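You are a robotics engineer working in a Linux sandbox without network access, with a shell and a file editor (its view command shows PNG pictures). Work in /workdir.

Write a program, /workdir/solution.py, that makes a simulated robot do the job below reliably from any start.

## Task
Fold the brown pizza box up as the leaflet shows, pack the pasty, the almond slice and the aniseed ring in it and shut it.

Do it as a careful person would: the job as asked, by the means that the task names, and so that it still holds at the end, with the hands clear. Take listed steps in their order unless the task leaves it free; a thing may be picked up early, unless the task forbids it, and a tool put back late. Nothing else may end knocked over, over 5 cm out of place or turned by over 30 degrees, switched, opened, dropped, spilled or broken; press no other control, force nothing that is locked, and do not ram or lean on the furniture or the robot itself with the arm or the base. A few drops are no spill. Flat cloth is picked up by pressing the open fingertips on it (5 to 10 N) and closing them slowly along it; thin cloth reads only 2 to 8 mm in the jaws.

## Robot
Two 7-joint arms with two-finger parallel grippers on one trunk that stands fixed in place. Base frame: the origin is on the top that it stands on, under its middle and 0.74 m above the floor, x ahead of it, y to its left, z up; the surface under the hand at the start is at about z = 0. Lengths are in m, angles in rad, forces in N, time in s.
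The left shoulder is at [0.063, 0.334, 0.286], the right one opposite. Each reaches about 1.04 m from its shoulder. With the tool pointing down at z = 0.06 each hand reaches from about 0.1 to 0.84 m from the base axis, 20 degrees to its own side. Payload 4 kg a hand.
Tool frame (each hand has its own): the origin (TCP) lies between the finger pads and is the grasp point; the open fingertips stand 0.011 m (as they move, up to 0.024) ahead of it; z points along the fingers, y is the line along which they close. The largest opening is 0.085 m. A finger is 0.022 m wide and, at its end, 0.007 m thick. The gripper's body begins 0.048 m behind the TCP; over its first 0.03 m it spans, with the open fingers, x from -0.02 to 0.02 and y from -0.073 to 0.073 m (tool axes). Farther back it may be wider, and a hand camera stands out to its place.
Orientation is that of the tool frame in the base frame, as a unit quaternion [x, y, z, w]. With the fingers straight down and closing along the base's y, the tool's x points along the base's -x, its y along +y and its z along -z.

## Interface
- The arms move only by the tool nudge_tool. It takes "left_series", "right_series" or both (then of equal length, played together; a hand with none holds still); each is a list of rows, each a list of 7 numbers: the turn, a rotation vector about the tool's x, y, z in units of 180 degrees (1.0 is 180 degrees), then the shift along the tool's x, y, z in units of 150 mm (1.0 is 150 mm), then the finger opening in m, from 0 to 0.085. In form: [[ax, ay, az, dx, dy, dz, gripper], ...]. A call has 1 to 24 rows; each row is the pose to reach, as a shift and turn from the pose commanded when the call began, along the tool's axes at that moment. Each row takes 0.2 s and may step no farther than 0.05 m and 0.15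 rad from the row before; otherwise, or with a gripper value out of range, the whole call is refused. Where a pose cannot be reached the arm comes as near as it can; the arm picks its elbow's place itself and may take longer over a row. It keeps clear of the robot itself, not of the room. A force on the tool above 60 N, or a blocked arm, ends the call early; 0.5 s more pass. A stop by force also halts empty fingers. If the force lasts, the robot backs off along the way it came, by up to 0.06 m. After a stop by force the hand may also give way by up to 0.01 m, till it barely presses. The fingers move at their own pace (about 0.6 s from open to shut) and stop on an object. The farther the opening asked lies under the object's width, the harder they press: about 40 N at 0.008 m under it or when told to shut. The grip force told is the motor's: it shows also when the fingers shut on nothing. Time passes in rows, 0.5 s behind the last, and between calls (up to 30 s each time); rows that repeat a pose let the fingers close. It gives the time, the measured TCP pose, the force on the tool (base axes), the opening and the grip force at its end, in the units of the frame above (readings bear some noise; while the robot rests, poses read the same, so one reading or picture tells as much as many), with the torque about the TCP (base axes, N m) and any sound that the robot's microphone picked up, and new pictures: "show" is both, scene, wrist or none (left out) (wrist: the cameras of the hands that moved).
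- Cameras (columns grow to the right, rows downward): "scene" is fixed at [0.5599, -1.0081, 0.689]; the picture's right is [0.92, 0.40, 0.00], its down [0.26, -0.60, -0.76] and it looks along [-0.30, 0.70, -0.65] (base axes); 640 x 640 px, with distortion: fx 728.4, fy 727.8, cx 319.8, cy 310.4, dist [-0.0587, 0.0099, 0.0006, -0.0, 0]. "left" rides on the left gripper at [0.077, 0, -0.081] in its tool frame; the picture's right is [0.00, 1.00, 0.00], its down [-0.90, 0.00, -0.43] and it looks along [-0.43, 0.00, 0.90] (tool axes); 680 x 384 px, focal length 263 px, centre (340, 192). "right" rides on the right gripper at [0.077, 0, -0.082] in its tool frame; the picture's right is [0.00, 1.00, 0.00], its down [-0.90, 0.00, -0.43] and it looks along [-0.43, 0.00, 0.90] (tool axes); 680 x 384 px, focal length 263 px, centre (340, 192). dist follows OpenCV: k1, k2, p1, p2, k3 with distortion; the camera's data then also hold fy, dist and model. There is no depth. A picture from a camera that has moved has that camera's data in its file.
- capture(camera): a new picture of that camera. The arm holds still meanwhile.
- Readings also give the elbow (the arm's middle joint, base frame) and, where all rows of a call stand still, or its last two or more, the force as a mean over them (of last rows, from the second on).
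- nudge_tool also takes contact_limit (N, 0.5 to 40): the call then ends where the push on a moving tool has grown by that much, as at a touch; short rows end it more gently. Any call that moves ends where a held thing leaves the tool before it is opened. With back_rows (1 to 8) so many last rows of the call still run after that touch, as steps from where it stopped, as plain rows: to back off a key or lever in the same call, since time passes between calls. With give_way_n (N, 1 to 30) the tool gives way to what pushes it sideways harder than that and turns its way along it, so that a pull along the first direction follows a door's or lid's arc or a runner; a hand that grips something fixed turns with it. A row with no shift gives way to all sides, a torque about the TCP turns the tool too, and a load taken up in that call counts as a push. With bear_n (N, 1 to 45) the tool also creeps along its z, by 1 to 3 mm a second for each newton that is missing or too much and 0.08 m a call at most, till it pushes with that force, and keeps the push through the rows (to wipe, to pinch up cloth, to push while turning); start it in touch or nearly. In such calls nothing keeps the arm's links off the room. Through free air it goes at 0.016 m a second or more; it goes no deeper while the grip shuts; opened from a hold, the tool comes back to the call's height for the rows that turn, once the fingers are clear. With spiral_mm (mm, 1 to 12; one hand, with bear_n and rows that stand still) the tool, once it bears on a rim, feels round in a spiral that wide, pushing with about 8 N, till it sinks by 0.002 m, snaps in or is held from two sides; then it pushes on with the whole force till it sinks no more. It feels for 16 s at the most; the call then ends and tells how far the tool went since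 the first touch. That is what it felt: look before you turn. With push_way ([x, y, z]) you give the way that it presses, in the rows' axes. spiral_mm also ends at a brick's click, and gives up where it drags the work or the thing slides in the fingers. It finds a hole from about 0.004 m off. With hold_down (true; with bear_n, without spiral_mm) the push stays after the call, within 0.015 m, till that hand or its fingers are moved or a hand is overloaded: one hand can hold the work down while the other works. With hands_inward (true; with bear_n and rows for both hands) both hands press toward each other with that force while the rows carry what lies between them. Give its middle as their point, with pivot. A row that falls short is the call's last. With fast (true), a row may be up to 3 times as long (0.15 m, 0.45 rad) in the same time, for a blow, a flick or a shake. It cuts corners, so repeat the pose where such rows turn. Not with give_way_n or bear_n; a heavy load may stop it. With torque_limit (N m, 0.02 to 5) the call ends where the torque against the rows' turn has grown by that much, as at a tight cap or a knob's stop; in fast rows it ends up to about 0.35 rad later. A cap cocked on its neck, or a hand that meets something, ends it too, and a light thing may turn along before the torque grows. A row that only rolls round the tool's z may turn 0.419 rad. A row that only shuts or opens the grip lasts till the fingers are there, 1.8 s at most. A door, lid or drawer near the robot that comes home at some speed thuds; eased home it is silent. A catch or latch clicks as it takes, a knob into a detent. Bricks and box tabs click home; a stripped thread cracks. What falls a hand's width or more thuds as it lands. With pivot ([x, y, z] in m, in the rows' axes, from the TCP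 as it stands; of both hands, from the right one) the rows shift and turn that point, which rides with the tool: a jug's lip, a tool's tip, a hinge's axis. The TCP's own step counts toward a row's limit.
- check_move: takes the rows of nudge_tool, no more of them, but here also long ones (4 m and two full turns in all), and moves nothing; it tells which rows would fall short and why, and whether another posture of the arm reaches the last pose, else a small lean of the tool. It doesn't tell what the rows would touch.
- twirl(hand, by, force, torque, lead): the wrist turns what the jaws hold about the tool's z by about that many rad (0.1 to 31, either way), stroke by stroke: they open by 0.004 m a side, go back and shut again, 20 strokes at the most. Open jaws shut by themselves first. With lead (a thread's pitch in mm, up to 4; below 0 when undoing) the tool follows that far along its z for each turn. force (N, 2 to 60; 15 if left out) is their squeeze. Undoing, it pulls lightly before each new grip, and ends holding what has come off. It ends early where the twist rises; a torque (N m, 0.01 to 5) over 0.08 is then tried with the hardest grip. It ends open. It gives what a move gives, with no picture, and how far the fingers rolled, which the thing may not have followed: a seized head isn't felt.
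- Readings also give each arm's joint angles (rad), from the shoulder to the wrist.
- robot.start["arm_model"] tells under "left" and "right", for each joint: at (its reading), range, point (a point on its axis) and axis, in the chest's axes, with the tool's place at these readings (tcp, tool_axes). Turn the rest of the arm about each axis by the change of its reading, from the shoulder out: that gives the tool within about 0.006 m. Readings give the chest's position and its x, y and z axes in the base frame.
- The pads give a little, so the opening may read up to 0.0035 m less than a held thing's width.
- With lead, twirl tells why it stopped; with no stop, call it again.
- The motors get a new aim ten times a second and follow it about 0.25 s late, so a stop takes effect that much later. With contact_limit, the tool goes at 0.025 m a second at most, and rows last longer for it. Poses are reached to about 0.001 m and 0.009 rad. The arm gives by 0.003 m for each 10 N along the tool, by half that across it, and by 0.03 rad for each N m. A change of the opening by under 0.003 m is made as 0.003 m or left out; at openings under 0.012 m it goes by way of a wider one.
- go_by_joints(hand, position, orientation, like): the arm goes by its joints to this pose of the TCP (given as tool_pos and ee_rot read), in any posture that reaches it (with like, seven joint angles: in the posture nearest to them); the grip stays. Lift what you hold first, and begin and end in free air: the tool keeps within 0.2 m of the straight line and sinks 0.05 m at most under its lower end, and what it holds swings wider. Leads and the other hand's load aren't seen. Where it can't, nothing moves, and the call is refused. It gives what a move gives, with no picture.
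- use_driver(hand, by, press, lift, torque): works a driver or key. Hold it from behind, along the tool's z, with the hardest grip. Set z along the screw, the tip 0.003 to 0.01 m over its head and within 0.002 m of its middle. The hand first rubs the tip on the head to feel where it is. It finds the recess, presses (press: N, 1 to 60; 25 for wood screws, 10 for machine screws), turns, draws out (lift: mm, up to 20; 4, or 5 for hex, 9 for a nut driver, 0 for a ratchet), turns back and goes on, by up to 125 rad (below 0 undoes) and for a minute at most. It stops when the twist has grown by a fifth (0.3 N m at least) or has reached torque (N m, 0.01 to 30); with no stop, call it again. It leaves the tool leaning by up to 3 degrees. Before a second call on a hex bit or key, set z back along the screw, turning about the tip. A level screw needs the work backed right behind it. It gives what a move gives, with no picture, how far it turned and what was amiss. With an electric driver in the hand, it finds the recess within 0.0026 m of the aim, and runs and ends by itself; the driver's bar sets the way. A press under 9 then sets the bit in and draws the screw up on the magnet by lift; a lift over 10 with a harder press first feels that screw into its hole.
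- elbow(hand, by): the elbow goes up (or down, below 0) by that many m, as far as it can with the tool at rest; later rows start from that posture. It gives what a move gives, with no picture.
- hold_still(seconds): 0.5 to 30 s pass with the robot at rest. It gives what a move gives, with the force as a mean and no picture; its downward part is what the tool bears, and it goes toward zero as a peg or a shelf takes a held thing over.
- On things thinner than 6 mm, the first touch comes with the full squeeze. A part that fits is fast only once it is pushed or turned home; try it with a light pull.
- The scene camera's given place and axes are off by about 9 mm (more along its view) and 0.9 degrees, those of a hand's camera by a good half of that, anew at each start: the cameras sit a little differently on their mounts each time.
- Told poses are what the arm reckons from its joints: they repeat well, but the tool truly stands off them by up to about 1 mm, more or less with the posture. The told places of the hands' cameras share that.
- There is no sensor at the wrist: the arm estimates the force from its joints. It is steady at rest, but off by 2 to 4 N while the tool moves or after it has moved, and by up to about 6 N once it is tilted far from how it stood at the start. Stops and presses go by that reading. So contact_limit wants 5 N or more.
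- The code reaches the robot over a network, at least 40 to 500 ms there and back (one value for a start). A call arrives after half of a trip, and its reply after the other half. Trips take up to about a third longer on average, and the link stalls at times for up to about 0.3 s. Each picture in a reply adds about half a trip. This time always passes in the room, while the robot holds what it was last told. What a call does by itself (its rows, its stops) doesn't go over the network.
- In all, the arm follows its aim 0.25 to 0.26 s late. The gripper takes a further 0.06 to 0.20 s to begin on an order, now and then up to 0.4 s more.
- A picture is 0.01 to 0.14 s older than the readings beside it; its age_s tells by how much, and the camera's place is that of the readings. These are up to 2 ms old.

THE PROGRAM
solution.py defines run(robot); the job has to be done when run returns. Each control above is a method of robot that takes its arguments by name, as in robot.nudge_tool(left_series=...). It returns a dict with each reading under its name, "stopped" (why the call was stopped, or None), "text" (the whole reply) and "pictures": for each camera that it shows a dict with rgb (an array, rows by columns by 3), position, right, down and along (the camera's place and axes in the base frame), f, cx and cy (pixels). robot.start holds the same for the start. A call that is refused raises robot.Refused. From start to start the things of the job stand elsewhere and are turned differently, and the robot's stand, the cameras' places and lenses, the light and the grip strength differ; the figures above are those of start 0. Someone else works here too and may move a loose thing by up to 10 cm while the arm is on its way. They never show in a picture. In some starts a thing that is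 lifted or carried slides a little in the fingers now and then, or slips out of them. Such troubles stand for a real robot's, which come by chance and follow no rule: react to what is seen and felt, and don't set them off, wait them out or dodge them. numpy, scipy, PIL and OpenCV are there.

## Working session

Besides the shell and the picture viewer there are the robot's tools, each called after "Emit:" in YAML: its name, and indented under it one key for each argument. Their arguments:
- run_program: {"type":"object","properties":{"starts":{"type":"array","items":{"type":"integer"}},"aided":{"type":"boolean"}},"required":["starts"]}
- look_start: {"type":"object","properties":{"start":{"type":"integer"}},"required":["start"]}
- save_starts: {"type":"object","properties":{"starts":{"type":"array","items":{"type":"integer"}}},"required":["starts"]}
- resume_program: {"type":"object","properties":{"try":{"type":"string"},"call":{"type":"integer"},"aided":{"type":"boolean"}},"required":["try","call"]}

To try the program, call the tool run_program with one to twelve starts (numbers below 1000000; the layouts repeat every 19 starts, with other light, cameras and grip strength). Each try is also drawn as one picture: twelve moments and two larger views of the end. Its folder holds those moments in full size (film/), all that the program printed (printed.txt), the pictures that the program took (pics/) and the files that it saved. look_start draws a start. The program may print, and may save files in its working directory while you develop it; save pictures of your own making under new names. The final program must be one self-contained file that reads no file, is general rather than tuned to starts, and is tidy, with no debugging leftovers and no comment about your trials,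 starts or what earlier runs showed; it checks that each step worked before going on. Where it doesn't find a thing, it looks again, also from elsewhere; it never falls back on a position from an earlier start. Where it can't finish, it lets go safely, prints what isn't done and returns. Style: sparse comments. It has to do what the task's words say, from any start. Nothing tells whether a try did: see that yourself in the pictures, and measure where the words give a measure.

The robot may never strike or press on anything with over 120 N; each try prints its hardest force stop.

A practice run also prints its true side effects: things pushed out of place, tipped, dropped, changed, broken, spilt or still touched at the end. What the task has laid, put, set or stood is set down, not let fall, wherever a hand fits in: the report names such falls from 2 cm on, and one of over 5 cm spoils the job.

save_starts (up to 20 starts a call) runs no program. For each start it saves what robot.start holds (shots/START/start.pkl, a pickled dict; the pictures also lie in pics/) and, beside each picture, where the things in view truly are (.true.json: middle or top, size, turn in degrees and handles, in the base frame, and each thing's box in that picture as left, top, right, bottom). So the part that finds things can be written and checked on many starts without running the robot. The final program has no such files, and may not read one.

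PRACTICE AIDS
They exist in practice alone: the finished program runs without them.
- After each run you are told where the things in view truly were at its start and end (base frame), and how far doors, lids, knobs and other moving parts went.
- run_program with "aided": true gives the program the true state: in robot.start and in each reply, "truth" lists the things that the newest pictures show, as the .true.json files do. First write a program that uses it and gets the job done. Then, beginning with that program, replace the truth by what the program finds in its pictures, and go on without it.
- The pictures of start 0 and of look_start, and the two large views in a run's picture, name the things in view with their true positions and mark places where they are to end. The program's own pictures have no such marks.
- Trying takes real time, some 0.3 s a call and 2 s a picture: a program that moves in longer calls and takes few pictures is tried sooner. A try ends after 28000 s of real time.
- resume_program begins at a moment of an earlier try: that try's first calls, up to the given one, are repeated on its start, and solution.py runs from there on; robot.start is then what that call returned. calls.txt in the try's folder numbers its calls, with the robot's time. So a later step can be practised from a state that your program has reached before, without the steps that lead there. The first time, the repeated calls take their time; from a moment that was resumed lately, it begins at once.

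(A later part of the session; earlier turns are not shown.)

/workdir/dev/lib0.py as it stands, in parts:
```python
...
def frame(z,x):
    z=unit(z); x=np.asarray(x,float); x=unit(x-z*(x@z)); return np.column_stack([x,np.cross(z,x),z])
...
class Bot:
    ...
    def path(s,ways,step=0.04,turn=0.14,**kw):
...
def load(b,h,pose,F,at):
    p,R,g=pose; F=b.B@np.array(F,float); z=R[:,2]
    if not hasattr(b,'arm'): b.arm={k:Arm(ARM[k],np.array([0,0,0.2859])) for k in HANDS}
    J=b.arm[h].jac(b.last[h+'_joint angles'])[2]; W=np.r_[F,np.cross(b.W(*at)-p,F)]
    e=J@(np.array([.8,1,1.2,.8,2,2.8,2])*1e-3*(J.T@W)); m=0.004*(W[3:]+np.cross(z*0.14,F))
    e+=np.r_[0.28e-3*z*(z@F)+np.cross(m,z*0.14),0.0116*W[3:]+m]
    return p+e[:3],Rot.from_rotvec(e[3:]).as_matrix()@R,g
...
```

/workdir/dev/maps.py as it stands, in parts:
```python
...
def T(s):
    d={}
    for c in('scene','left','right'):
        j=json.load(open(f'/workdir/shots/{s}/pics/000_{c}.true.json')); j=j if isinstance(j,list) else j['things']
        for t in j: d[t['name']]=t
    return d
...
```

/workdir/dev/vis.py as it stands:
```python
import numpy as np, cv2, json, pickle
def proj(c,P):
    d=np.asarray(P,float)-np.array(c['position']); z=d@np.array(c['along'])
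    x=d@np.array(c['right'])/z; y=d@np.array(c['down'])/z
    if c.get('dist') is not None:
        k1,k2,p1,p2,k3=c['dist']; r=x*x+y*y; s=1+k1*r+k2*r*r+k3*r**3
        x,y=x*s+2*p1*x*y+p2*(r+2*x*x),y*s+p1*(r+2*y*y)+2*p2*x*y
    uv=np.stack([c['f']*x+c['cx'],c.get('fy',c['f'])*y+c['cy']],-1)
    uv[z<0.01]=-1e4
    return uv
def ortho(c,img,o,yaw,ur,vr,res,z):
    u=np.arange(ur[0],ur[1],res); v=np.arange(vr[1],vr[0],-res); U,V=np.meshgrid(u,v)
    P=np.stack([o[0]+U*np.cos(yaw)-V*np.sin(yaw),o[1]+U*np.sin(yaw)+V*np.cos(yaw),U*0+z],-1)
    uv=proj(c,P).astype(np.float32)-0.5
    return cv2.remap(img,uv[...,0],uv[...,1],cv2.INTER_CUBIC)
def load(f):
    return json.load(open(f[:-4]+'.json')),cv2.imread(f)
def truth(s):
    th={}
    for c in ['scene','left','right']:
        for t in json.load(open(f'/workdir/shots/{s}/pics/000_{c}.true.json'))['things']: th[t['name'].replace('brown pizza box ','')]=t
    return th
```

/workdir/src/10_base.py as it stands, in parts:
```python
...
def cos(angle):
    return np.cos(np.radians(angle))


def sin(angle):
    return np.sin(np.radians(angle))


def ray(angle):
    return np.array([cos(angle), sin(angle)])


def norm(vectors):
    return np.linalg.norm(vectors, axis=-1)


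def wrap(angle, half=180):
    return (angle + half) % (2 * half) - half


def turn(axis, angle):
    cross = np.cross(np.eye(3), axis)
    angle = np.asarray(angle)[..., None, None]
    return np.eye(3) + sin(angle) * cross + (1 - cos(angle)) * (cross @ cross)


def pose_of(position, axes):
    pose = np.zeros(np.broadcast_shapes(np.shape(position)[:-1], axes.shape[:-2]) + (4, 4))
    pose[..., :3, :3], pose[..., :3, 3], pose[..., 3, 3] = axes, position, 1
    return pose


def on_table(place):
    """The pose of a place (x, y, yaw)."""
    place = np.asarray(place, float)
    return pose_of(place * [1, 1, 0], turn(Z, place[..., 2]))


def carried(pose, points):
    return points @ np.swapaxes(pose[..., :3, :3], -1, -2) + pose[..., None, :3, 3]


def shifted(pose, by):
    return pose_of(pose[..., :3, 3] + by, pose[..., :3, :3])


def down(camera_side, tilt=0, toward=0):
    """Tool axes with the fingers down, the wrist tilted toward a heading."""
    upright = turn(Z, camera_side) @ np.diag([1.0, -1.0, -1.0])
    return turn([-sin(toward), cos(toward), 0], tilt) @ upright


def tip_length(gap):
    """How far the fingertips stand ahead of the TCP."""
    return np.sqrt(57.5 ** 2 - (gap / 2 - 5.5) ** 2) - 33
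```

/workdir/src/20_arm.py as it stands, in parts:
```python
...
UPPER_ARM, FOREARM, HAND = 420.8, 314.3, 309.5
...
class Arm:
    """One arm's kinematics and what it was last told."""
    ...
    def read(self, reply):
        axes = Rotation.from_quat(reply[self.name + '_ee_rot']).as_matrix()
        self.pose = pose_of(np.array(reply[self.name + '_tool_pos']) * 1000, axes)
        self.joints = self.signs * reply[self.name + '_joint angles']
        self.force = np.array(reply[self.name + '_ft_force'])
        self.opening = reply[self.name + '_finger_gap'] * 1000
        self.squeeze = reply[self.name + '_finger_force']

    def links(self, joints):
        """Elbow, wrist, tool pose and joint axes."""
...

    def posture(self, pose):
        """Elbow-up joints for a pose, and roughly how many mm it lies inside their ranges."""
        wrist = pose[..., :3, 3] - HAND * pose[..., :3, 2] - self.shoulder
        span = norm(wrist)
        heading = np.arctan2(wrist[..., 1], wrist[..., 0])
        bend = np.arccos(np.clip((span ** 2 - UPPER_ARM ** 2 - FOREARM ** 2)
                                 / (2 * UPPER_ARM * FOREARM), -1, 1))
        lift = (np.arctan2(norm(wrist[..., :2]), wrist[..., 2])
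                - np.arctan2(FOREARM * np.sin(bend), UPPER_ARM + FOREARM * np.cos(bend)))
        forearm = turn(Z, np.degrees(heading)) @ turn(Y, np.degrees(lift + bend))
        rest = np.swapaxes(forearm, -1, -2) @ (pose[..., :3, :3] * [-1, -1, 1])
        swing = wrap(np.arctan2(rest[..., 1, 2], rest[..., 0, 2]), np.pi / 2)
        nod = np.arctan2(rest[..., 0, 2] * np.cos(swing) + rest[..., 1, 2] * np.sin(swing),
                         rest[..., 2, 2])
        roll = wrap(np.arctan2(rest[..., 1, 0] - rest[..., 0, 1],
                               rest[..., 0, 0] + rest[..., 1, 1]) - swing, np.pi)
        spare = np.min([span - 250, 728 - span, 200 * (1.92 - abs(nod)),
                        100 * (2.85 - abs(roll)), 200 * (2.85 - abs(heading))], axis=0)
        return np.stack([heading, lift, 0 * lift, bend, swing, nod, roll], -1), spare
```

View /workdir/pics/a.png

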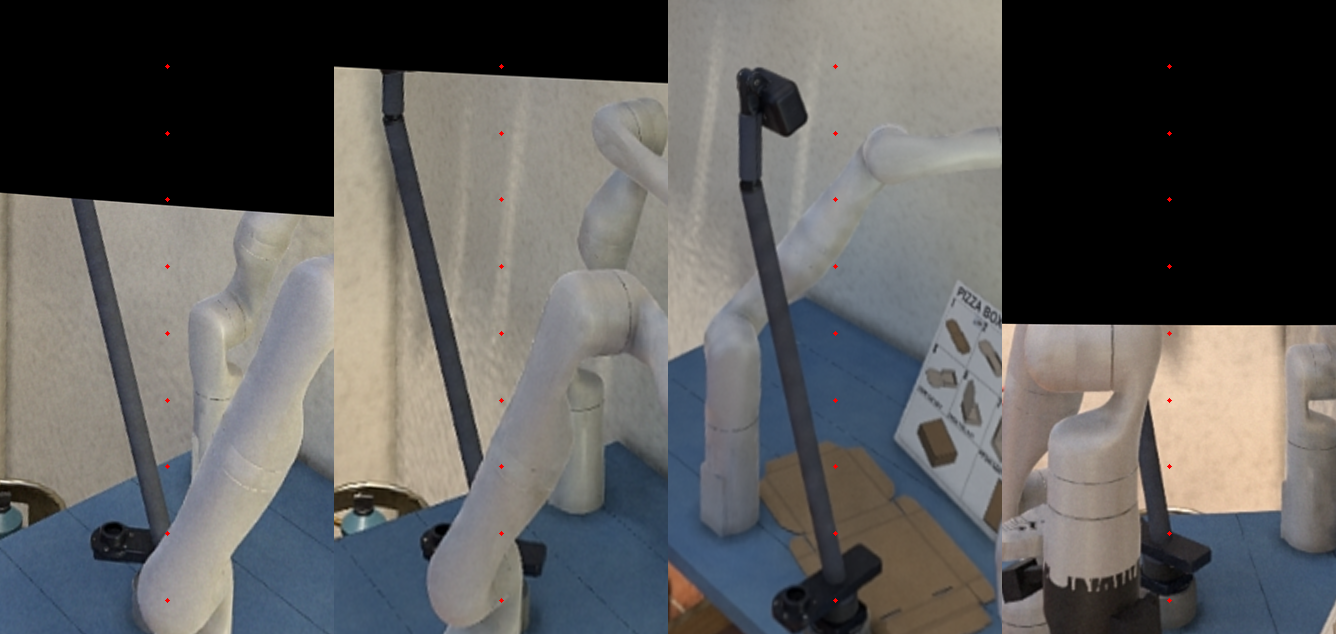

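```bash
cd /workdir; cat >> src/20_arm.py <<'E'
E
python3 - <<'E'
s=open('/workdir/src/20_arm.py').read().rstrip()
s+='''

    def balls(self, joints, gap):
        """Centres and radii of balls that cover the arm and its hand."""
        elbow, wrist, tool, _ = self.links(joints)
        centres, radii = hand_balls(tool, gap)
        limbs = ([elbow + (wrist - elbow) * part for part in (0, 0.2, 0.4, 0.6, 0.8)]
                 + [elbow + (self.shoulder - elbow) * part for part in (0.15, 0.3, 0.45, 0.6)])
        return (np.concatenate([centres, np.stack(limbs, -2)], -2),
                np.r_[radii, 68, 52, 46, 42, 48, 56, 52, 50, 50])


def hand_balls(tool, gap):
    balls = [(0, 0, 68, 20), (0, 0, 104, 40), (-36, 0, 101, 25), (81, 0, 98, 22),
             (0, 0, 150, 42), (0, 0, 200, 40), (0, 0, 255, 44), (0, 0, HAND, 56)]
    for s in (-1, 1):
        balls += [(0, s * gap / 2, 12 - tip_length(gap), 12), (0, s * gap / 2, 8, 13),
                  (0, s * (16 + 0.45 * gap), 30, 15), (0, s * (32 + 0.25 * gap), 47, 16),
                  (0, s * (42 + 0.12 * gap), 68, 21), (50, s * 22, 150, 30)]
    balls = np.array(balls)
    return carried(tool, balls[:, :3] * [1, 1, -1]), balls[:, 3]


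Solid = namedtuple('Solid', 'pose half radius', defaults=[0])
ROBOT_BODY = [
    *(Solid(pose_of((60, y, 150), np.eye(3)), (0, 0, 150), 47) for y in (-330, 330)),
    *(Solid(pose_of((60, y, 286), np.eye(3)), (0, 0, 0), 70) for y in (-330, 330)),
    Solid(pose_of((0, 0, 25), np.eye(3)), (0, 0, 25), 49),
    Solid(pose_of((-25, 0, 80), np.eye(3)), (92, 30, 22)),
    Solid(pose_of((-90, 0, 430), turn(Y, -14.5)), (0, 0, 360), 20)]


def clearance(centres, radii, solids):
    """The least distance between balls and rounded boxes."""
    least = np.full(centres.shape[:-2], np.inf)
    for solid in solids:
        outside = abs((centres - solid.pose[:3, 3]) @ solid.pose[:3, :3]) - solid.half
        distance = norm(np.maximum(outside, 0)) + np.minimum(outside.max(-1), 0)
        least = np.minimum(least, (distance - solid.radius - radii).min(-1))
    return least


def apart(balls, others):
    distance = norm(balls[0][..., :, None, :] - others[0][..., None, :, :])
    return (distance - balls[1][:, None] - others[1]).min((-1, -2))


'''
open('/workdir/src/20_arm.py','w').write(s)
E
cat > src/30_box.py <<'E'
# ---------------------------------------------------------------- the things

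CARD = 2.8
HALF_WIDTH, HALF_DEPTH, WALL, RIM, LID = 86.5, 91.5, 38.2, 6.8, 173.0
Panel = namedtuple('Panel', 'parent hinge outward outline')


def cut_panels():
    """The flat blank: each panel's parent, a point of its crease, its way out and its outline."""
    def mirrored(*half):
        return np.array([*half, *((-x, y) for x, y in half[::-1])], float)

    panels = {
        'floor': Panel(None, None, None, mirrored((86.5, -91.5), (86.5, 91.5))),
        'front wall': Panel('floor', -91.5 * Y, -Y, mirrored((86.5, -129.7), (86.5, -91.5))),
        'rim': Panel('front wall', -129.7 * Y, -Y, mirrored((83, -136.5), (83, -129.7))),
        'inner wall': Panel('rim', -136.5 * Y, -Y, mirrored((83, -173), (83, -136.5))),
        'back wall': Panel('floor', 91.5 * Y, Y, mirrored((86.5, 91.5), (86.5, 129.7))),
        'lid': Panel('back wall', 129.7 * Y, Y, mirrored((82, 129.7), (82, 302.7))),
        'flap': Panel('lid', 302.7 * Y, Y, mirrored((77, 302.7), (65, 332)))}
    for s, side in ((1, 'right'), (-1, 'left')):
        def outline(*points):
            return (np.array(points, float) * [s, 1])[::s]

        panels[side + ' side'] = Panel('floor', s * 86.5 * X, s * X, outline(
            (86.5, -88.2), (123.5, -88.2), (123.5, 88.2), (86.5, 88.2)))
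        panels[side + ' front ear'] = Panel(side + ' side', -88.2 * Y, -Y, outline(
            (89, -136), (112, -136), (122, -118), (122, -88.2), (89, -88.2)))
        panels[side + ' back ear'] = Panel(side + ' side', 88.2 * Y, Y, outline(
            (89, 88.2), (122, 88.2), (122, 113), (112, 132), (89, 132)))
        panels[side + ' wing'] = Panel('lid', s * 82 * X, s * X, outline(
            (82, 136), (111, 168), (111, 284), (82, 296)))
    return panels


PANELS = cut_panels()


def panel_poses(folds):
    poses = {'floor': np.eye(4)}
    for name, panel in list(PANELS.items())[1:]:
        axes = turn(np.cross(panel.outward, Z), folds.get(name, 0))
        hinge = panel.hinge + CARD / 2 * Z
        poses[name] = poses[panel.parent] @ pose_of(hinge - axes @ hinge, axes)
    return poses


def prism(outline, height):
    return np.array([(x, y, z) for z in (0, height) for x, y in outline])


def box_corners(folds):
    """The corners of each panel in the box's frame."""
    return {name: carried(pose, prism(PANELS[name].outline, CARD))
            for name, pose in panel_poses(folds).items()}


def box_solids(folds):
    solids = []
    for name, pose in panel_poses(folds).items():
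        corners = prism(PANELS[name].outline, CARD)
        low, high = corners.min(0), corners.max(0)
        solids.append(Solid(pose @ pose_of((low + high) / 2, np.eye(3)), (high - low) / 2))
    return solids


def box_edges(folds):
    """Points along the edges of all panels."""
    points = []
    for corners in box_corners(folds).values():
        ring = corners[len(corners) // 2:]
        for a, b in zip(ring, np.roll(ring, 1, 0)):
            points += list(np.linspace(a, b, int(norm(b - a) / 25) + 1, endpoint=False))
    return np.array(points)


def board_solid(place):
    """The board with what lies on it."""
    return Solid(shifted(on_table(place), 17 * Z), (57.5, 130, 17))


def leaflet_solid(place):
    """The leaning leaflet and the space behind it."""
    face = on_table(place) @ pose_of((0, -96, 0), turn(X, -27))
    return Solid(face @ pose_of((0, 100, 148), np.eye(3)), (210, 100, 150))


E
cat > src/40_moves.py <<'E'
# ---------------------------------------------------------------- moves, in the box's frame

Way = namedtuple('Way', 'pose gap force at pause')
Move = namedtuple('Move', 'ways merit')
EASY = 24


def touch(at, axes, gap=0, spot=(0, 0), force=(0, 0, 0), pause=0):
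    """A waypoint: a spot of the fingertips is at a point and pushes there with a force."""
    at = np.array(at, float)
    pose = pose_of(at - axes @ [*spot, tip_length(gap)], axes)
    return Way(pose, gap, np.array(force, float), at, pause)


def corner(axes, toward):
    """The spot of the shut fingertips that stands out farthest in a direction."""
    return np.sign(np.round(toward @ axes[:, :2], 3)) * [11, 7]


def pad(axes, side, distance):
    """The lowest spot of a fingertip at a distance from the hand's middle."""
    return corner(axes, -Z)[0], np.sign(side @ axes[:, 1]) * distance


def hold(at, axes, force):
    spot = corner(axes, -Z)
    return ([touch((*at, z), axes, 0, spot) for z in (65, 9)]
            + [touch((*at, 2.5), axes, 0, spot, part * force) for part in (0, 0.3, 0.65, 1)])


def holds(middle, spread, force):
    return [Move(hold(middle + spread * ray(toward), down(toward + roll, tilt, toward), force), EASY)
            for toward in range(0, 360, 30) for tilt in (20, 38) for roll in (180, 0, 90, -90)]


def crease(name, width, along, roll, lean, top, last_push, pause):
    """Lifts a panel by its edge and bends it past upright, since it springs back."""
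    outward = PANELS[name].outward
    heading = np.degrees(np.arctan2(outward[1], outward[0]))
    hinge = PANELS[name].hinge + along * abs(np.cross(Z, outward))

    def finger(where, force=(0, 0), tilt=5, pause=0):
        axes = down(heading + roll, tilt, heading) @ turn(Y, lean)
        return touch(hinge + where[0] * outward + where[1] * Z, axes, 60, pad(axes, outward, 30),
                     force[0] * outward + force[1] * Z, pause)

    def lifting(angle, pause=0):
        force = -15 * ray(angle) + min(210 / width, 0.45 * angle) * ray(angle + 90)
        return finger(width * ray(angle) + (0, 0.3), force, pause=pause)

    def pushing(angle):
        return finger((width * cos(angle) + 1.4 * sin(angle), max(0.5, width * (sin(angle) - 0.25))),
                      (-7.5, 0))

    def bending(angle, push, pause=0):
        return finger((width - 8) * ray(angle) + 1.4 * ray(angle - 90) + (0, 1.4),
                      push * ray(angle + 90), 0, pause)

    return [finger((width + 10, 65)), finger((width + 8, 8)), finger((width + 7, 0), (0, -2)),
            finger((width + 1, 0), (0, -2)), finger((width, 0), (-7, -2)), finger((width, 0), (-15, -1)),
            *map(lifting, (4, 10, 18, 28, 40)), lifting(50, 1),
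            finger((width, 21)), finger((width + 9, 10)), finger((width + 7, 0.5)),
            *map(pushing, (15, 30, 44, 56, 70, 85)),
            *(bending(angle, 8.5) for angle in range(95, top - 10, 13)),
            bending(top - 6, (8.5 + last_push) / 2), bending(top, last_push, pause),
            bending(top - 15, 4), bending(min(110, top - 20), 2), finger((20, 28), tilt=0),
            finger((20, 65), tilt=0)]


def creases(name, width, spots, *bend):
    return [Move(crease(name, width, along, roll, lean, *bend), EASY - 0.7 * abs(lean))
            for lean in (0, 12, -12, 24, -24) for along in spots for roll in (90, -90)]


def tuck_ear(side, end, axes):
    """The shut fingers swing an ear of an upright side inward."""
    fingers = np.array([(x, y, -z) for z in range(0, 36, 5) for x in (-11, 11)
                        for y in np.array([-1, 1]) * min(12, 7 + z / 2)]) @ axes.T
    height = 10 - fingers[:, 2].min()
    fingers = fingers[fingers[:, 2] + height < 36]

    def swung(angle, outside=0, above=0, pause=0):
        along = np.array([-side * sin(angle), end * cos(angle), 0])
        ahead = np.array([-side * cos(angle), -end * sin(angle), 0])
        at = (side * (HALF_WIDTH + outside), end * 88.2, height + above)
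        return touch(at + 30 * along - (1.4 + (fingers @ ahead).max()) * ahead, axes, pause=pause)

    return [swung(0, 36, 50), swung(0, 36), *map(swung, range(0, 150, 21)), swung(150, pause=5),
            swung(110), swung(80), swung(70, 0, 50)]


def ear_tucks(side, end):
    leans = [(0, 0)] + [(tilt, toward) for tilt in (12, 25) for toward in range(0, 360, 45)]
    return [Move(tuck_ear(side, end, down(roll, tilt, toward)), EASY - 0.3 * tilt)
            for tilt, toward in leans for roll in (90, -90, 0, 180)]


def front_point(wall, roll, length):
    """A point on the outside of the inner wall, as distance to the front and height."""
    rim = min(max(roll / 2, roll - 11), np.interp(roll, [150, 180], [97, 90]))
    return ((HALF_DEPTH, 1.4) + WALL * ray(wall) + RIM * ray(wall + rim)
            + length * ray(wall + roll) + 1.4 * ray(wall + roll - 90))


def roll_front(along, camera_side, lean):
    """Raises the front wall and rolls the inner wall over the ears, down to its slots."""
    def finger(where, distance, gap, tilt, force=(0, 0), pause=0):
        axes = down(camera_side, tilt, -90) @ turn(Y, lean)
        return touch((along, -where[0], where[1]), axes, gap, pad(axes, Y, distance),
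                     (0, -force[0], force[1]), pause)

    def outer(where, force=(0, 0)):
        return finger(where, -22.5, 45, 5, force)

    def lifting(wall, roll, push, lift):
        return outer(front_point(wall, roll, 36) + (0, 0.2), lift * ray(wall + 90) - push * ray(wall))

    def knuckle(where, gap=0, force=(0, 0)):
        return finger(where, gap / 2 + 7, gap, 15, force)

    def bending(roll, gap=0):
        where = front_point(92, roll, np.interp(roll, [20, 70], [22, 29]))
        return knuckle(where, gap, 6 * ray(182 + roll))

    def pinching(roll, outer_pad=93):
        where, tilt = front_point(90, roll, 23.5), np.interp(roll, [110, 180], [15, 0])
        gap = (outer_pad - where[0]) / cos(tilt)
        return finger(where, gap / 2, gap, tilt, (0, -8 * sin(roll)))

    def astride(height, gap, pause=0):
        return finger((93, height), -gap / 2, gap, 0, pause=pause)

    return [outer((181, 65)), outer((180, 8)), outer((179, 0), (0, -2)), outer((174, 0), (0, -2)),
            outer((172.5, 0), (-5, -2)), outer((172.5, 0), (-9, -1)),
            lifting(2, 3, 9, 0.3), lifting(6, 9, 9, 1),
            *(lifting(wall, 19, 9, 1.5) for wall in (11, 19, 28, 38, 48, 58, 66)),
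            lifting(52, 10, 5, 0.7), lifting(36, 2, 0, 0), outer((170, 48)), outer((185, 70)),
            knuckle((182, 66)), knuckle((178, 30)),
            *(knuckle(front_point(wall, roll, 36.5) + (2, -15), 0, 2.5 * ray(wall + 90))
              for wall, roll in ((32, 2), (44, 5), (56, 8), (68, 10), (80, 10), (90, 12))),
            *map(bending, (22, 34, 46, 58)), *(bending(70, gap) for gap in range(0, 37, 4)),
            pinching(80, 100), pinching(90, 97), pinching(100, 94), *map(pinching, (110, 125, 140, 150)),
            astride(14, 24), astride(10, 26), astride(5, 27), astride(5, 22),
            astride(5, 20)._replace(gap=16), astride(5, 17, 2)._replace(gap=0),
            finger((87, 6), 0, 30, 0, pause=0.5), finger((87, 65), 0, 30, 0)]


def front_rolls():
    return [Move(roll_front(0, camera_side, lean), EASY - abs(lean))
            for lean in (0, 12, -12) for camera_side in (0, 180)]


def lid_point(wall, lid, length, inward=0):
    """A point of the lid, at a length from its crease and some way toward its inner face."""
    return np.array([0, *((HALF_DEPTH, 1.4) + WALL * ray(wall) + length * ray(wall + lid)
                          + inward * ray(wall + lid + 90))])


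def prise_lid(along, camera_side, lean):
    """Lifts the flat lid by its edge, so that it stays far enough up for the fingers."""
    axes = down(camera_side, 5, 90) @ turn(Y, lean)

    def finger(y, z, force=(0, 0)):
        return touch((along, y, z), axes, 50, pad(axes, Y, 25), (0, *force))

    def lifting(wall, lid, push=7):
        _, y, z = lid_point(wall, lid, 202)
        return finger(y, z - 1.4, ray(wall + lid + 90) - push * ray(wall + lid))

    return [finger(344, 65), finger(342, 8), finger(340, 0, (0, -2)), finger(333, 0, (0, -2)),
            finger(332, 0, (-7, -1)),
            *(lifting(*folds) for folds in ((1, 1), (3, 3), (6, 6), (10, 12), (12, 20), (13, 28),
                                            (10, 20), (5, 12), (1, 7), (1, 7, 0))),
            finger(340, 30), finger(340, 80)]


def raise_lid(end, camera_side, pause):
    """Gets under the lid's end, stands it up and pushes the back wall upright from behind."""
    axes, lower = turn(X, -35) @ down(camera_side), turn(X, -45) @ down(camera_side)

    def under(y, z):
        return touch((0, end + y, z), axes, 0, corner(axes, -Z))

    def lifting(wall, lid):
        return touch(lid_point(wall, lid, end, -1.4) + 23 * axes[:, 2], axes, 0, corner(axes, Z))

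    def behind(wall, lid, length, push=0, pause=0):
        return touch(lid_point(wall, lid, length, -1.4), lower, 0, corner(lower, Z),
                     (0, *push * ray(wall + 100)), pause)

    return [under(170, 80), under(160, 2), under(132, 2),
            lifting(3, 9), lifting(8, 14), lifting(12, 24), lifting(12, 46),
            behind(10, 56, end - 25), behind(8, 68, end - 25), behind(5, 71, end - 112), behind(8, 60, 25),
            behind(20, 56, 22, 3), behind(35, 50, 20, 5), behind(50, 45, 20, 5), behind(65, 43, 20, 5),
            behind(78, 42, 20, 5), behind(90, 40, 20, 5, pause),
            behind(70, 35, 20), behind(50, 30, 20), behind(30, 25, 20), behind(10, 30, 50),
            touch((0, 260, 140), axes, 0, corner(axes, Z))]


def lay_back(wall, lid, axes):
    """Presses the raised lid down to the table again."""
    def pressing(part, length=180, above=1.4, pause=0):
        return touch(lid_point(wall * part, lid * part, length, above), axes, 0, corner(axes, -Z),
                     pause=pause)

    return [pressing(1, 240, 30), pressing(1, 180, 30), *map(pressing, (1, 0.8, 0.6, 0.4, 0.2)),
            pressing(0.1, pause=2), pressing(0.3), pressing(0.3, 180, 50)]


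def carry_lid(side, wall, lid, camera_side, tilt):
    """One hand's half of bringing the lid forward with its wings pressed in."""
    def on_wing(wall, lid, wing, push=0, outside=0, above=0):
        axes = (turn(X, tilt + np.interp(wall + lid, [95, 122], [0, 30])) @ turn(Y, 16 * side)
                @ down(camera_side))
        at = lid_point(wall, lid, 141, 19 * sin(wing)) + (side * (83.4 + 19 * cos(wing) + outside), 0, above)
        return touch(at, axes, 0, corner(axes, -side * X), -side * push * X)

    return [on_wing(wall, lid, 55, 0, 30, 60), on_wing(wall, lid, 55, 0, 25),
            *(on_wing(wall, lid, *tuck) for tuck in ((55, 0), (70, 3), (85, 6), (93, 7))),
            *(on_wing(*folds, 93, 7) for folds in np.linspace((wall, lid), (58, 37), 4)[1:]),
            *(on_wing(*folds, 93, 7) for folds in ((67, 42), (76, 46), (83, 50), (90, 55), (90, 60))),
            on_wing(90, 60, 90, 4), on_wing(90, 60, 85, 0, 3), on_wing(90, 60, 85, 0, 25, 20)]


def lid_carries(side, wall, lid):
    return [Move(carry_lid(side, wall, lid, camera_side, tilt), EASY)
            for tilt in (-15, 0, -30, 15, -45, 28, -60) for camera_side in (0, 180)]


E
cat > src/50_plan.py <<'E'
# ---------------------------------------------------------------- planning

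Step = namedtuple('Step', 'name moves helps stages')


def key_ways(ways):
    """The few waypoints that span a move."""
    marks = np.array([carried(way.pose, np.array([0 * Z, -HAND * Z])).ravel() for way in ways])
    keys = [int(np.argmin(marks[:, 2]))]
    while True:
        distance = norm(marks[:, None] - marks[keys]).min(1)
        if distance.max() < 45:
            return [ways[i] for i in sorted(keys)]
        keys.append(int(distance.argmax()))


def room_for(arm, move, frames, solids):
    """How many mm an arm has to spare in a move, for each pose of the box."""
    room = np.full(len(frames), float(move.merit))
    roll = np.full(len(frames), np.nan)
    for way in key_ways(move.ways):
        fit = room > 0
        if not fit.any():
            break
        joints, spare = arm.posture(frames[fit] @ way.pose)
        total = joints[:, 4] + joints[:, 6]
        spare[abs(total - roll[fit]) > np.pi] = -1
        roll[fit] = total
        near = spare > 0
        spare[near] = np.minimum(spare[near], clearance(*arm.balls(joints[near], way.gap), solids))
        room[fit] = np.minimum(room[fit], spare)
    return room


def swept_balls(ways):
    balls = [hand_balls(way.pose, way.gap) for way in ways]
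    return np.array([centres for centres, _ in balls]), balls[0][1]


def hands_apart(step):
    """The distance between the two hands for each pair of a move and a help."""
    if step.helps[0].ways[-1].force.any():
        held = swept_balls([move.ways[-1] for move in step.helps])
        card = [solid for folds in step.stages for solid in box_solids(folds) if solid.pose[2, 3] > 12]
        free = np.where(clearance(*held, card) > 1, np.inf, -1)
        return np.array([np.min([free, *(apart(held, hand_balls(way.pose, way.gap))
                                         for way in key_ways(move.ways))], axis=0) for move in step.moves])
    first, second = ([swept_balls(move.ways) for move in moves] for moves in (step.moves, step.helps))
    return np.array([[apart(a, b).min() for b in second] for a in first])


def rooms(step, arms, frames, solids):
    """The room for a step by working arm, move, help and pose of the box."""
    points = np.vstack([box_edges(folds) for folds in step.stages])
    raised = points[points[:, 2] > 6]
    card = 2 * clearance(carried(frames, raised), 0, solids)
    pairs = np.minimum(hands_apart(step)[..., None], card).astype(np.float32)
    return np.array([np.minimum(pairs, np.minimum(
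        np.float32([room_for(arm, move, frames, solids) for move in step.moves])[:, None],
        np.float32([room_for(other, move, frames, solids) for move in step.helps])))
        for arm, other in (arms, arms[::-1])])


E
cat > dev/an1.py <<'E'
import sys,pickle,time,glob
sys.path.insert(0,'/workdir/dev')
exec(''.join(open(f).read() for f in sorted(glob.glob('/workdir/src/[1-5]*.py'))))
from maps import T
np.set_printoptions(precision=0,suppress=True,linewidth=200)
def pl(t): return np.array([t['centre'][0]*1e3,t['centre'][1]*1e3,t['yaw']])
def steps():
    f={}; out=[]
    def add(n,m,h,*st):
        stages=[{**f,**x} for x in st]; f.update(st[-1]); out.append(Step(n,m,h,stages))
    FL=lambda F: holds(np.zeros(2),np.array([25,50]),np.array(F,float))
    for s,n in ((1,'right'),(-1,'left')): add(n[0]+'s',creases(n+' side',36.5,(-20,20,-50,50),152,18,6),FL((7*s,0,-35)),{n+' side':90})
    for e,en in ((-1,'front'),(1,'back')):
        for s,n in ((1,'right'),(-1,'left')): add(n[0]+en[0]+'e',ear_tucks(s,e),FL((0,0,-20)),{f'{n} {en} ear':90})
    add('front',front_rolls(),FL((0,-3,-35)),{'front wall':30},{'front wall':90,'rim':90,'inner wall':90})
    add('prise',[Move(prise_lid(0,c,l),EASY-abs(l)) for c in (0,180) for l in (0,12,-12)],FL((0,0,-25)),{'lid':35},{'lid':8})
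    add('raise',[Move(raise_lid(202,c,0),EASY) for c in (90,65,115)],FL((0,0,-25)),{'lid':30},{'lid':60},{'back wall':90,'lid':30},{'back wall':35,'lid':30})
    add('lay',[Move(lay_back(35,30,turn(X,t)@down(c)),EASY) for t in (0,-30) for c in (-90,0,180)],FL((0,0,-25)),{'back wall':0,'lid':0})
    LH=holds(np.array([0,215]),np.array([35,40]),np.array([0,0,-42.]))
    for n in ('right','left'): add(n[0]+'w',creases(n+' wing',28.5,(268,225,185),100,9,0),LH,{n+' wing':55})
    add('flap',creases('flap',29,(0,-35,35),160,9,6),LH,{'flap':94})
    add('raise2',[Move(raise_lid(173,c,0),EASY) for c in (90,65,115)],FL((0,0,-25)),{'lid':30},{'lid':60},{'back wall':90,'lid':30},{'back wall':41,'lid':27})
    add('carry',lid_carries(1,41,27),lid_carries(-1,41,27),{'back wall':60,'lid':40},{'back wall':82,'lid':69})
    return out
def setup(s):
    st=pickle.load(open(f'/workdir/shots/{s}/start.pkl','rb')); d=T(s)
    arms=[Arm(h,st) for h in ('left','right')]
    return arms,pl(d['brown pizza box']),[board_solid(pl(d['baking board'])),leaflet_solid(pl(d['brown pizza box leaflet']))]
if __name__=='__main__':
    S=steps(); print('  ',[s.name for s in S])
    for s in map(int,sys.argv[1:]):
        arms,p,things=setup(s); t=time.time()
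        r=[rooms(k,arms,on_table(p[None]),things+ROBOT_BODY) for k in S]
        print(s,p,' '.join(f"{k.name}:{x[0].max():.0f}/{x[1].max():.0f}" for k,x in zip(S,r)),f'{time.time()-t:.0f}s')
E
python3 dev/an1.py 1 0 4 13 17
```

```text
   ['rs', 'ls', 'rfe', 'lfe', 'rbe', 'lbe', 'front', 'prise', 'raise', 'lay', 'rw', 'lw', 'flap', 'raise2', 'carry']
1 [ 345. -419.   17.] rs:7/24 ls:13/16 rfe:-75/20 lfe:-57/24 rbe:20/16 lbe:20/-3 front:-257/19 prise:24/24 raise:-1/-1 lay:24/21 rw:24/24 lw:24/7 flap:24/14 raise2:-1/-1 carry:-1/-1 8s
0 [ 263. -376.   23.] rs:24/21 ls:-5/7 rfe:10/8 lfe:-17/20 rbe:24/6 lbe:-6/-66 front:-188/18 prise:24/24 raise:-38/-13 lay:24/24 rw:24/11 lw:17/-2 flap:16/11 raise2:-13/-6 carry:-7/-23 8s
4 [ 279. -443.   69.] rs:10/16 ls:-108/24 rfe:16/24 lfe:-125/24 rbe:20/-5 lbe:-12/16 front:-160/13 prise:-41/-114 raise:-80/-62 lay:-11/-31 rw:-0/-28 lw:-42/-2 flap:-4/-25 raise2:-72/-58 carry:-1/-149 7s
13 [ 275. -416.   19.] rs:16/24 ls:-0/16 rfe:-35/24 lfe:-49/20 rbe:23/5 lbe:-3/-45 front:-233/24 prise:24/14 raise:-12/-4 lay:24/24 rw:24/16 lw:12/-1 flap:24/16 raise2:13/-2 carry:-20/-25 8s
17 [  60. -160.   -5.] rs:18/16 ls:-48/-48 rfe:-48/-48 lfe:-48/-48 rbe:-48/-48 lbe:-4/-6 front:-77/-165 prise:-81/-81 raise:-141/-81 lay:-9/24 rw:3/16 lw:-67/-67 flap:-67/-67 raise2:-156/-84 carry:-14/-7 7s
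```

```bash
cd /workdir; python3 - <<'E'
import re
s=open('src/20_arm.py').read()
a=s.index("        swing = wrap(np.arctan2(rest[..., 1, 2]"); b=s.index("    def balls")
s=s[:a]+'''        swing = wrap(np.arctan2(rest[..., 1, 2], rest[..., 0, 2]), np.pi / 2)
        twist = np.arctan2(rest[..., 1, 0] - rest[..., 0, 1], rest[..., 0, 0] + rest[..., 1, 1])
        if like is None:
            flip = abs(wrap(twist - swing, np.pi)) > np.pi - abs(swing)
            swing = wrap(swing + np.pi * flip, np.pi)
            roll = wrap(twist - swing, np.pi)
        else:
            swing = like[..., 4] + wrap(swing - like[..., 4], np.pi / 2)
            roll = like[..., 6] + wrap(twist - swing - like[..., 6], np.pi)
        nod = np.arctan2(rest[..., 0, 2] * np.cos(swing) + rest[..., 1, 2] * np.sin(swing),
                         rest[..., 2, 2])
        spare = np.min([span - 250, 728 - span, 200 * (1.92 - abs(nod)),
                        *(150 * (2.88 - abs(joint)) for joint in (heading, swing, roll))], axis=0)
        return np.stack([heading, lift, 0 * lift, bend, swing, nod, roll], -1), spare

'''+s[b:]
s=s.replace("def posture(self, pose):","def posture(self, pose, like=None):")
open('src/20_arm.py','w').write(s)
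s=open('src/50_plan.py').read()
a=s.index("    roll = np.full(len(frames), np.nan)"); b=s.index("def swept_balls")
s=s[:a]+'''    joints = arm.posture(frames @ move.ways[0].pose)[0]
    postures = []
    for way in key_ways(move.ways):
        joints, spare = arm.posture(frames @ way.pose, joints)
        room = np.minimum(room, spare)
        postures.append((joints, way.gap))
    for joints, gap in postures:
        fit = room > 0
        if fit.any():
            room[fit] = np.minimum(room[fit], clearance(*arm.balls(joints[fit], gap), solids))
    return room


'''+s[b:]
open('src/50_plan.py','w').write(s)
E
cat > dev/an2.py <<'E'
exec(open('/workdir/dev/an1.py').read().split("if __name__")[0])
import vis
def table(s):
    st=pickle.load(open(f'/workdir/shots/{s}/start.pkl','rb')); g=np.arange(-1000,1000,5.); P=np.stack([*np.meshgrid(g,g,indexing='ij'),np.zeros((400,400))],-1); m=np.zeros((400,400),bool)
    for c in st['pictures'].values():
        uv=vis.proj(c,P/1e3).astype(np.float32); im=cv2.remap(c['rgb'],uv[...,0],uv[...,1],cv2.INTER_LINEAR).astype(float)+8
        m|=np.log(im[...,2]/im[...,0])>0.4
    m=ndimage.binary_opening(m,iterations=2); return cv2.minAreaRect(P[m][:,:2].astype(np.float32))
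S=steps()
for s in map(int,sys.argv[1:]):
    arms,p,things=setup(s); t=time.time(); c,wh,a=table(s)
    G=np.stack(np.meshgrid(np.arange(60,600,20.),np.arange(-660,440,20.),np.arange(-40,81,8.),indexing='ij'),-1).reshape(-1,3)
    res={}; prev={}
    for k in S:
        pts=np.vstack([box_edges(prev)]+[box_edges(f) for f in k.stages[-1:]]); pts=np.unique(pts.round(),axis=0); prev=k.stages[-1]; W=carried(on_table(G),pts)
        on=(abs((W-[*c,0])@turn(Z,a))[...,:2]-np.array(wh)/2).max((1,2))<-10
        ok=np.flatnonzero(on); ok=ok[clearance(W[ok],0,things)>4]
        r=np.full(len(G),-99.)
        r[ok]=np.concatenate([rooms(k,arms,on_table(G[i]),things+ROBOT_BODY).max((0,1,2)) for i in np.array_split(ok,len(ok)//2500+1)]); res[k.name]=r
    pickle.dump((G,res,p),open(f'/tmp/an{s}.pkl','wb'))
    def best(names):
        m=np.min([res[n] for n in names],0); i=m.argmax(); return f"{m[i]:.0f}@{G[i]} n{(m>5).sum()}"
    N=[k.name for k in S]
    print(s,p,'all',best(N),'| tray',best(N[:7]),'| lid',best(N[7:14]),'| carry',best(N[14:]),'| min',min((round(res[n].max()),n) for n in N),f'{time.time()-t:.0f}s',np.array([*c,*wh,a]),flush=True)
E
export OMP_NUM_THREADS=1 OPENBLAS_NUM_THREADS=1; python3 dev/an1.py 1; (python3 dev/an2.py 1 17 4 > /tmp/o1 2>&1 &  python3 dev/an2.py 16 10 0 > /tmp/o2 2>&1; wait); cat /tmp/o1 /tmp/o2
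```

```text
   ['rs', 'ls', 'rfe', 'lfe', 'rbe', 'lbe', 'front', 'prise', 'raise', 'lay', 'rw', 'lw', 'flap', 'raise2', 'carry']
1 [ 345. -419.   17.] rs:7/24 ls:13/16 rfe:-75/20 lfe:-58/24 rbe:20/16 lbe:20/-3 front:-350/19 prise:24/24 raise:-103/-1 lay:24/21 rw:24/24 lw:24/7 flap:24/14 raise2:24/-1 carry:-25/-1 8s
Still running in the background as job /tmp/bash_jobs.1000/e8933bb65918 (pid 3462).
```

```bash
cat /tmp/o1 /tmp/o2
```

```text
1 [ 345. -419.   17.] all 2@[ 380. -380.   32.] n0 | tray 20@[220. -60.   0.] n381 | lid 24@[ 200. -180.  -16.] n168 | carry 24@[180. -60.  -8.] n1272 | min (24, 'carry') 309s [ 308. -220.  753. 1114.   45.]
17 [  60. -160.   -5.] all -5@[200. 240. -32.] n0 | tray 20@[440. 380.  80.] n77 | lid 24@[200. 220. -40.] n102 | carry 24@[400. 320.   0.] n115 | min (24, 'carry') 152s [ 270.   -2. 1185.  740.   90.]
16 [ 189. -168.   20.] all -13@[ 60. 140.  80.] n0 | tray 16@[ 140. -120.   48.] n54 | lid -2@[ 220. -300.   16.] n0 | carry 24@[ 220. -260.  -40.] n102 | min (6, 'raise') 177s [ 136.   34.  712. 1220.   45.]
Traceback (most recent call last):
  File "/workdir/dev/an2.py", line 11, in <module>
    arms,p,things=setup(s); t=time.time(); c,wh,a=table(s)
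                  ~~~~~^^^
  File "<string>", line 28, in setup
KeyError: 'baking board'
```

```bash
cd /workdir; kill -- -$(cat /tmp/bash_jobs.1000/e8933bb65918/pid) 2>/dev/null; cat > dev/an3.py <<'E'
exec(open('/workdir/dev/an1.py').read().split("if __name__")[0])
S={k.name:k for k in steps()}
arms,p,things=setup(1); F=on_table(p)
np.set_printoptions(precision=2)
for m in S['raise'].moves[:3]:
    q=None
    for w in key_ways(m.ways):
        q,sp=arms[0].posture(F@w.pose,q); print(w.at.round(),q[3:],round(sp),round(float(clearance(*arms[0].balls(q,w.gap),things+ROBOT_BODY))))
    print()
k=S['carry']
for a in arms:
    for mv in (k.moves,k.helps): print(a.name,np.round([room_for(a,m,F[None],things+ROBOT_BODY)[0] for m in mv]))
print(hands_apart(k).round()[[0,1,12,13]])
E
python3 dev/an3.py
```

```text
[  0. 372.  80.] [ 2.47 -2.81  0.39 -0.13] 10 48
[  0. 362.   2.] [ 2.47 -2.95  0.69  0.03] -11 48
[  0. 304.  62.] [ 2.34 -2.88  0.4  -0.1 ] 1 48
[  0. 280. 108.] [ 2.24 -2.63  0.2  -0.37] 38 48
[  0. 224. 161.] [ 2.01 -3.84 -0.13  0.82] -145 48
[  0. 174. 178.] [ 2.01 -2.51  0.17 -0.52] 55 48
[  0. 153.  92.] [ 2.   -2.87  0.36 -0.16] 1 48
[  0. 126.  43.] [ 1.91 -2.92  0.41 -0.12] -6 48
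[ 0. 80. 56.] [ 1.75 -2.84  0.27 -0.21] 6 48
[  0. 168.  39.] [ 2.05 -2.95  0.53 -0.07] -10 48
[  0. 260. 140.] [ 2.14 -1.85  0.09 -1.16] 114 48

[  0. 372.  80.] [ 2.47 -2.8   0.38  0.3 ] 12 48
[  0. 362.   2.] [ 2.47 -2.95  0.68  0.46] -10 48
[  0. 304.  62.] [ 2.35 -2.89  0.41  0.35] -1 48
[  0. 280. 108.] [ 2.24 -2.66  0.2   0.1 ] 33 48
[  0. 224. 161.] [ 2.01 -3.87 -0.12  1.27] -148 48
[  0. 174. 178.] [ 2.02 -2.55  0.17 -0.05] 50 48
[  0. 153.  92.] [ 2.   -2.88  0.36  0.29] -1 48
[  0. 126.  43.] [ 1.92 -2.93  0.42  0.33] -7 48
[ 0. 80. 56.] [ 1.75 -2.86  0.28  0.24] 4 48
[  0. 168.  39.] [ 2.06 -2.95  0.53  0.37] -11 48
[  0. 260. 140.] [ 2.15 -1.93  0.09 -0.65] 112 48

[  0. 372.  80.] [ 2.47  0.32 -0.38  2.58] 13 48
[  0. 362.   2.] [ 2.47  0.18 -0.68  2.73] 12 48
[  0. 304.  62.] [ 2.34  0.27 -0.41  2.61] 41 48
[  0. 280. 108.] [ 2.24  0.51 -0.2   2.34] 81 48
[  0. 224. 161.] [ 2.01 -0.75  0.12  3.57] -103 48
[  0. 174. 178.] [ 2.01  0.63 -0.17  2.19] 104 48
[  0. 153.  92.] [ 2.    0.27 -0.36  2.55] 50 48
[  0. 126.  43.] [ 1.91  0.23 -0.42  2.59] 44 48
[ 0. 80. 56.] [ 1.75  0.3  -0.28  2.49] 58 48
[  0. 168.  39.] [ 2.06  0.2  -0.53  2.63] 37 48
[  0. 260. 140.] [ 2.15  1.25 -0.1   1.59] 113 48

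left [-241. -241. -311. -311. -165. -165. -370. -370.  -86.  -86. -413. -413.  -10.  -10.]
left [-217. -217. -288. -288. -139. -139. -349. -349.  -58.  -58. -392. -392.   -1.  -20.]
right [  24. -138.   24.  -37.   16.  -95.   24.    3.   -1.  -42.  -16.  -16.   -0.   -0.]
right [ -50. -301.  -53.  -53.  -63. -326.  -43.  -43.  -81. -201.  -25.  -25. -136. -208.]
[[ 95. 136.  99. 139.  99. 139. 111. 147. 111. 147. 125. 158. 127. 160.]
 [ 54.  95.  60.  99.  60.  99.  77. 111.  77. 111.  96. 125.  99. 127.]
 [127. 160. 142. 169. 111. 147. 153. 169.  99. 139. 164. 169.  95. 136.]
 [ 99. 127. 124. 142.  77. 111. 149. 153.  60.  99. 164. 164.  54.  95.]]
```

```bash
cd /workdir; cat > dev/an4.py <<'E'
exec(open('/workdir/dev/an1.py').read().split("if __name__")[0])
rows=[]
for s in map(int,sys.argv[1:]):
    G,res,p=pickle.load(open(f'/tmp/an{s}.pkl','rb')); N=list(res); arms,p,things=setup(s); tiles=[]
    px=lambda P:np.int32(np.c_[(P[:,0]+100)*.42,(480-P[:,1])*.42])
    for names in (N[:7],N[7:10],N[10:13],N[13:14],N[14:]):
        im=np.full((500,330,3),255,np.uint8); m=np.min([res[n] for n in names],0)
        for c in box_corners({}).values(): cv2.polylines(im,[px(carried(on_table(p),c[:len(c)//2]))],1,(120,170,220))
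        for t in things+ROBOT_BODY:
            if t.radius: cv2.circle(im,tuple(map(int,px(t.pose[None,:3,3])[0])),int(t.radius*.42),(0,0,0))
            else:
                c=carried(t.pose,np.array(list(itertools.product((-1,1),repeat=3)))*t.half); cv2.polylines(im,[cv2.convexHull(px(c))],1,(0,0,0))
        for g,v in zip(G[m>3],m[m>3]):
            a,b=px(np.array([g[:2],g[:2]+14*ray(g[2]+90)])); cv2.line(im,tuple(map(int,a)),tuple(map(int,b)),(0,160,0) if v>12 else (0,0,255))
        cv2.putText(im,f'{s} {names[0]}-{names[-1]}',(5,15),0,0.5,(0,0,0)); tiles.append(im)
    rows.append(np.hstack(tiles))
cv2.imwrite('pics/a.png',np.vstack(rows))
E
python3 dev/an4.py 1 16 17
```

```text
(no output)
```

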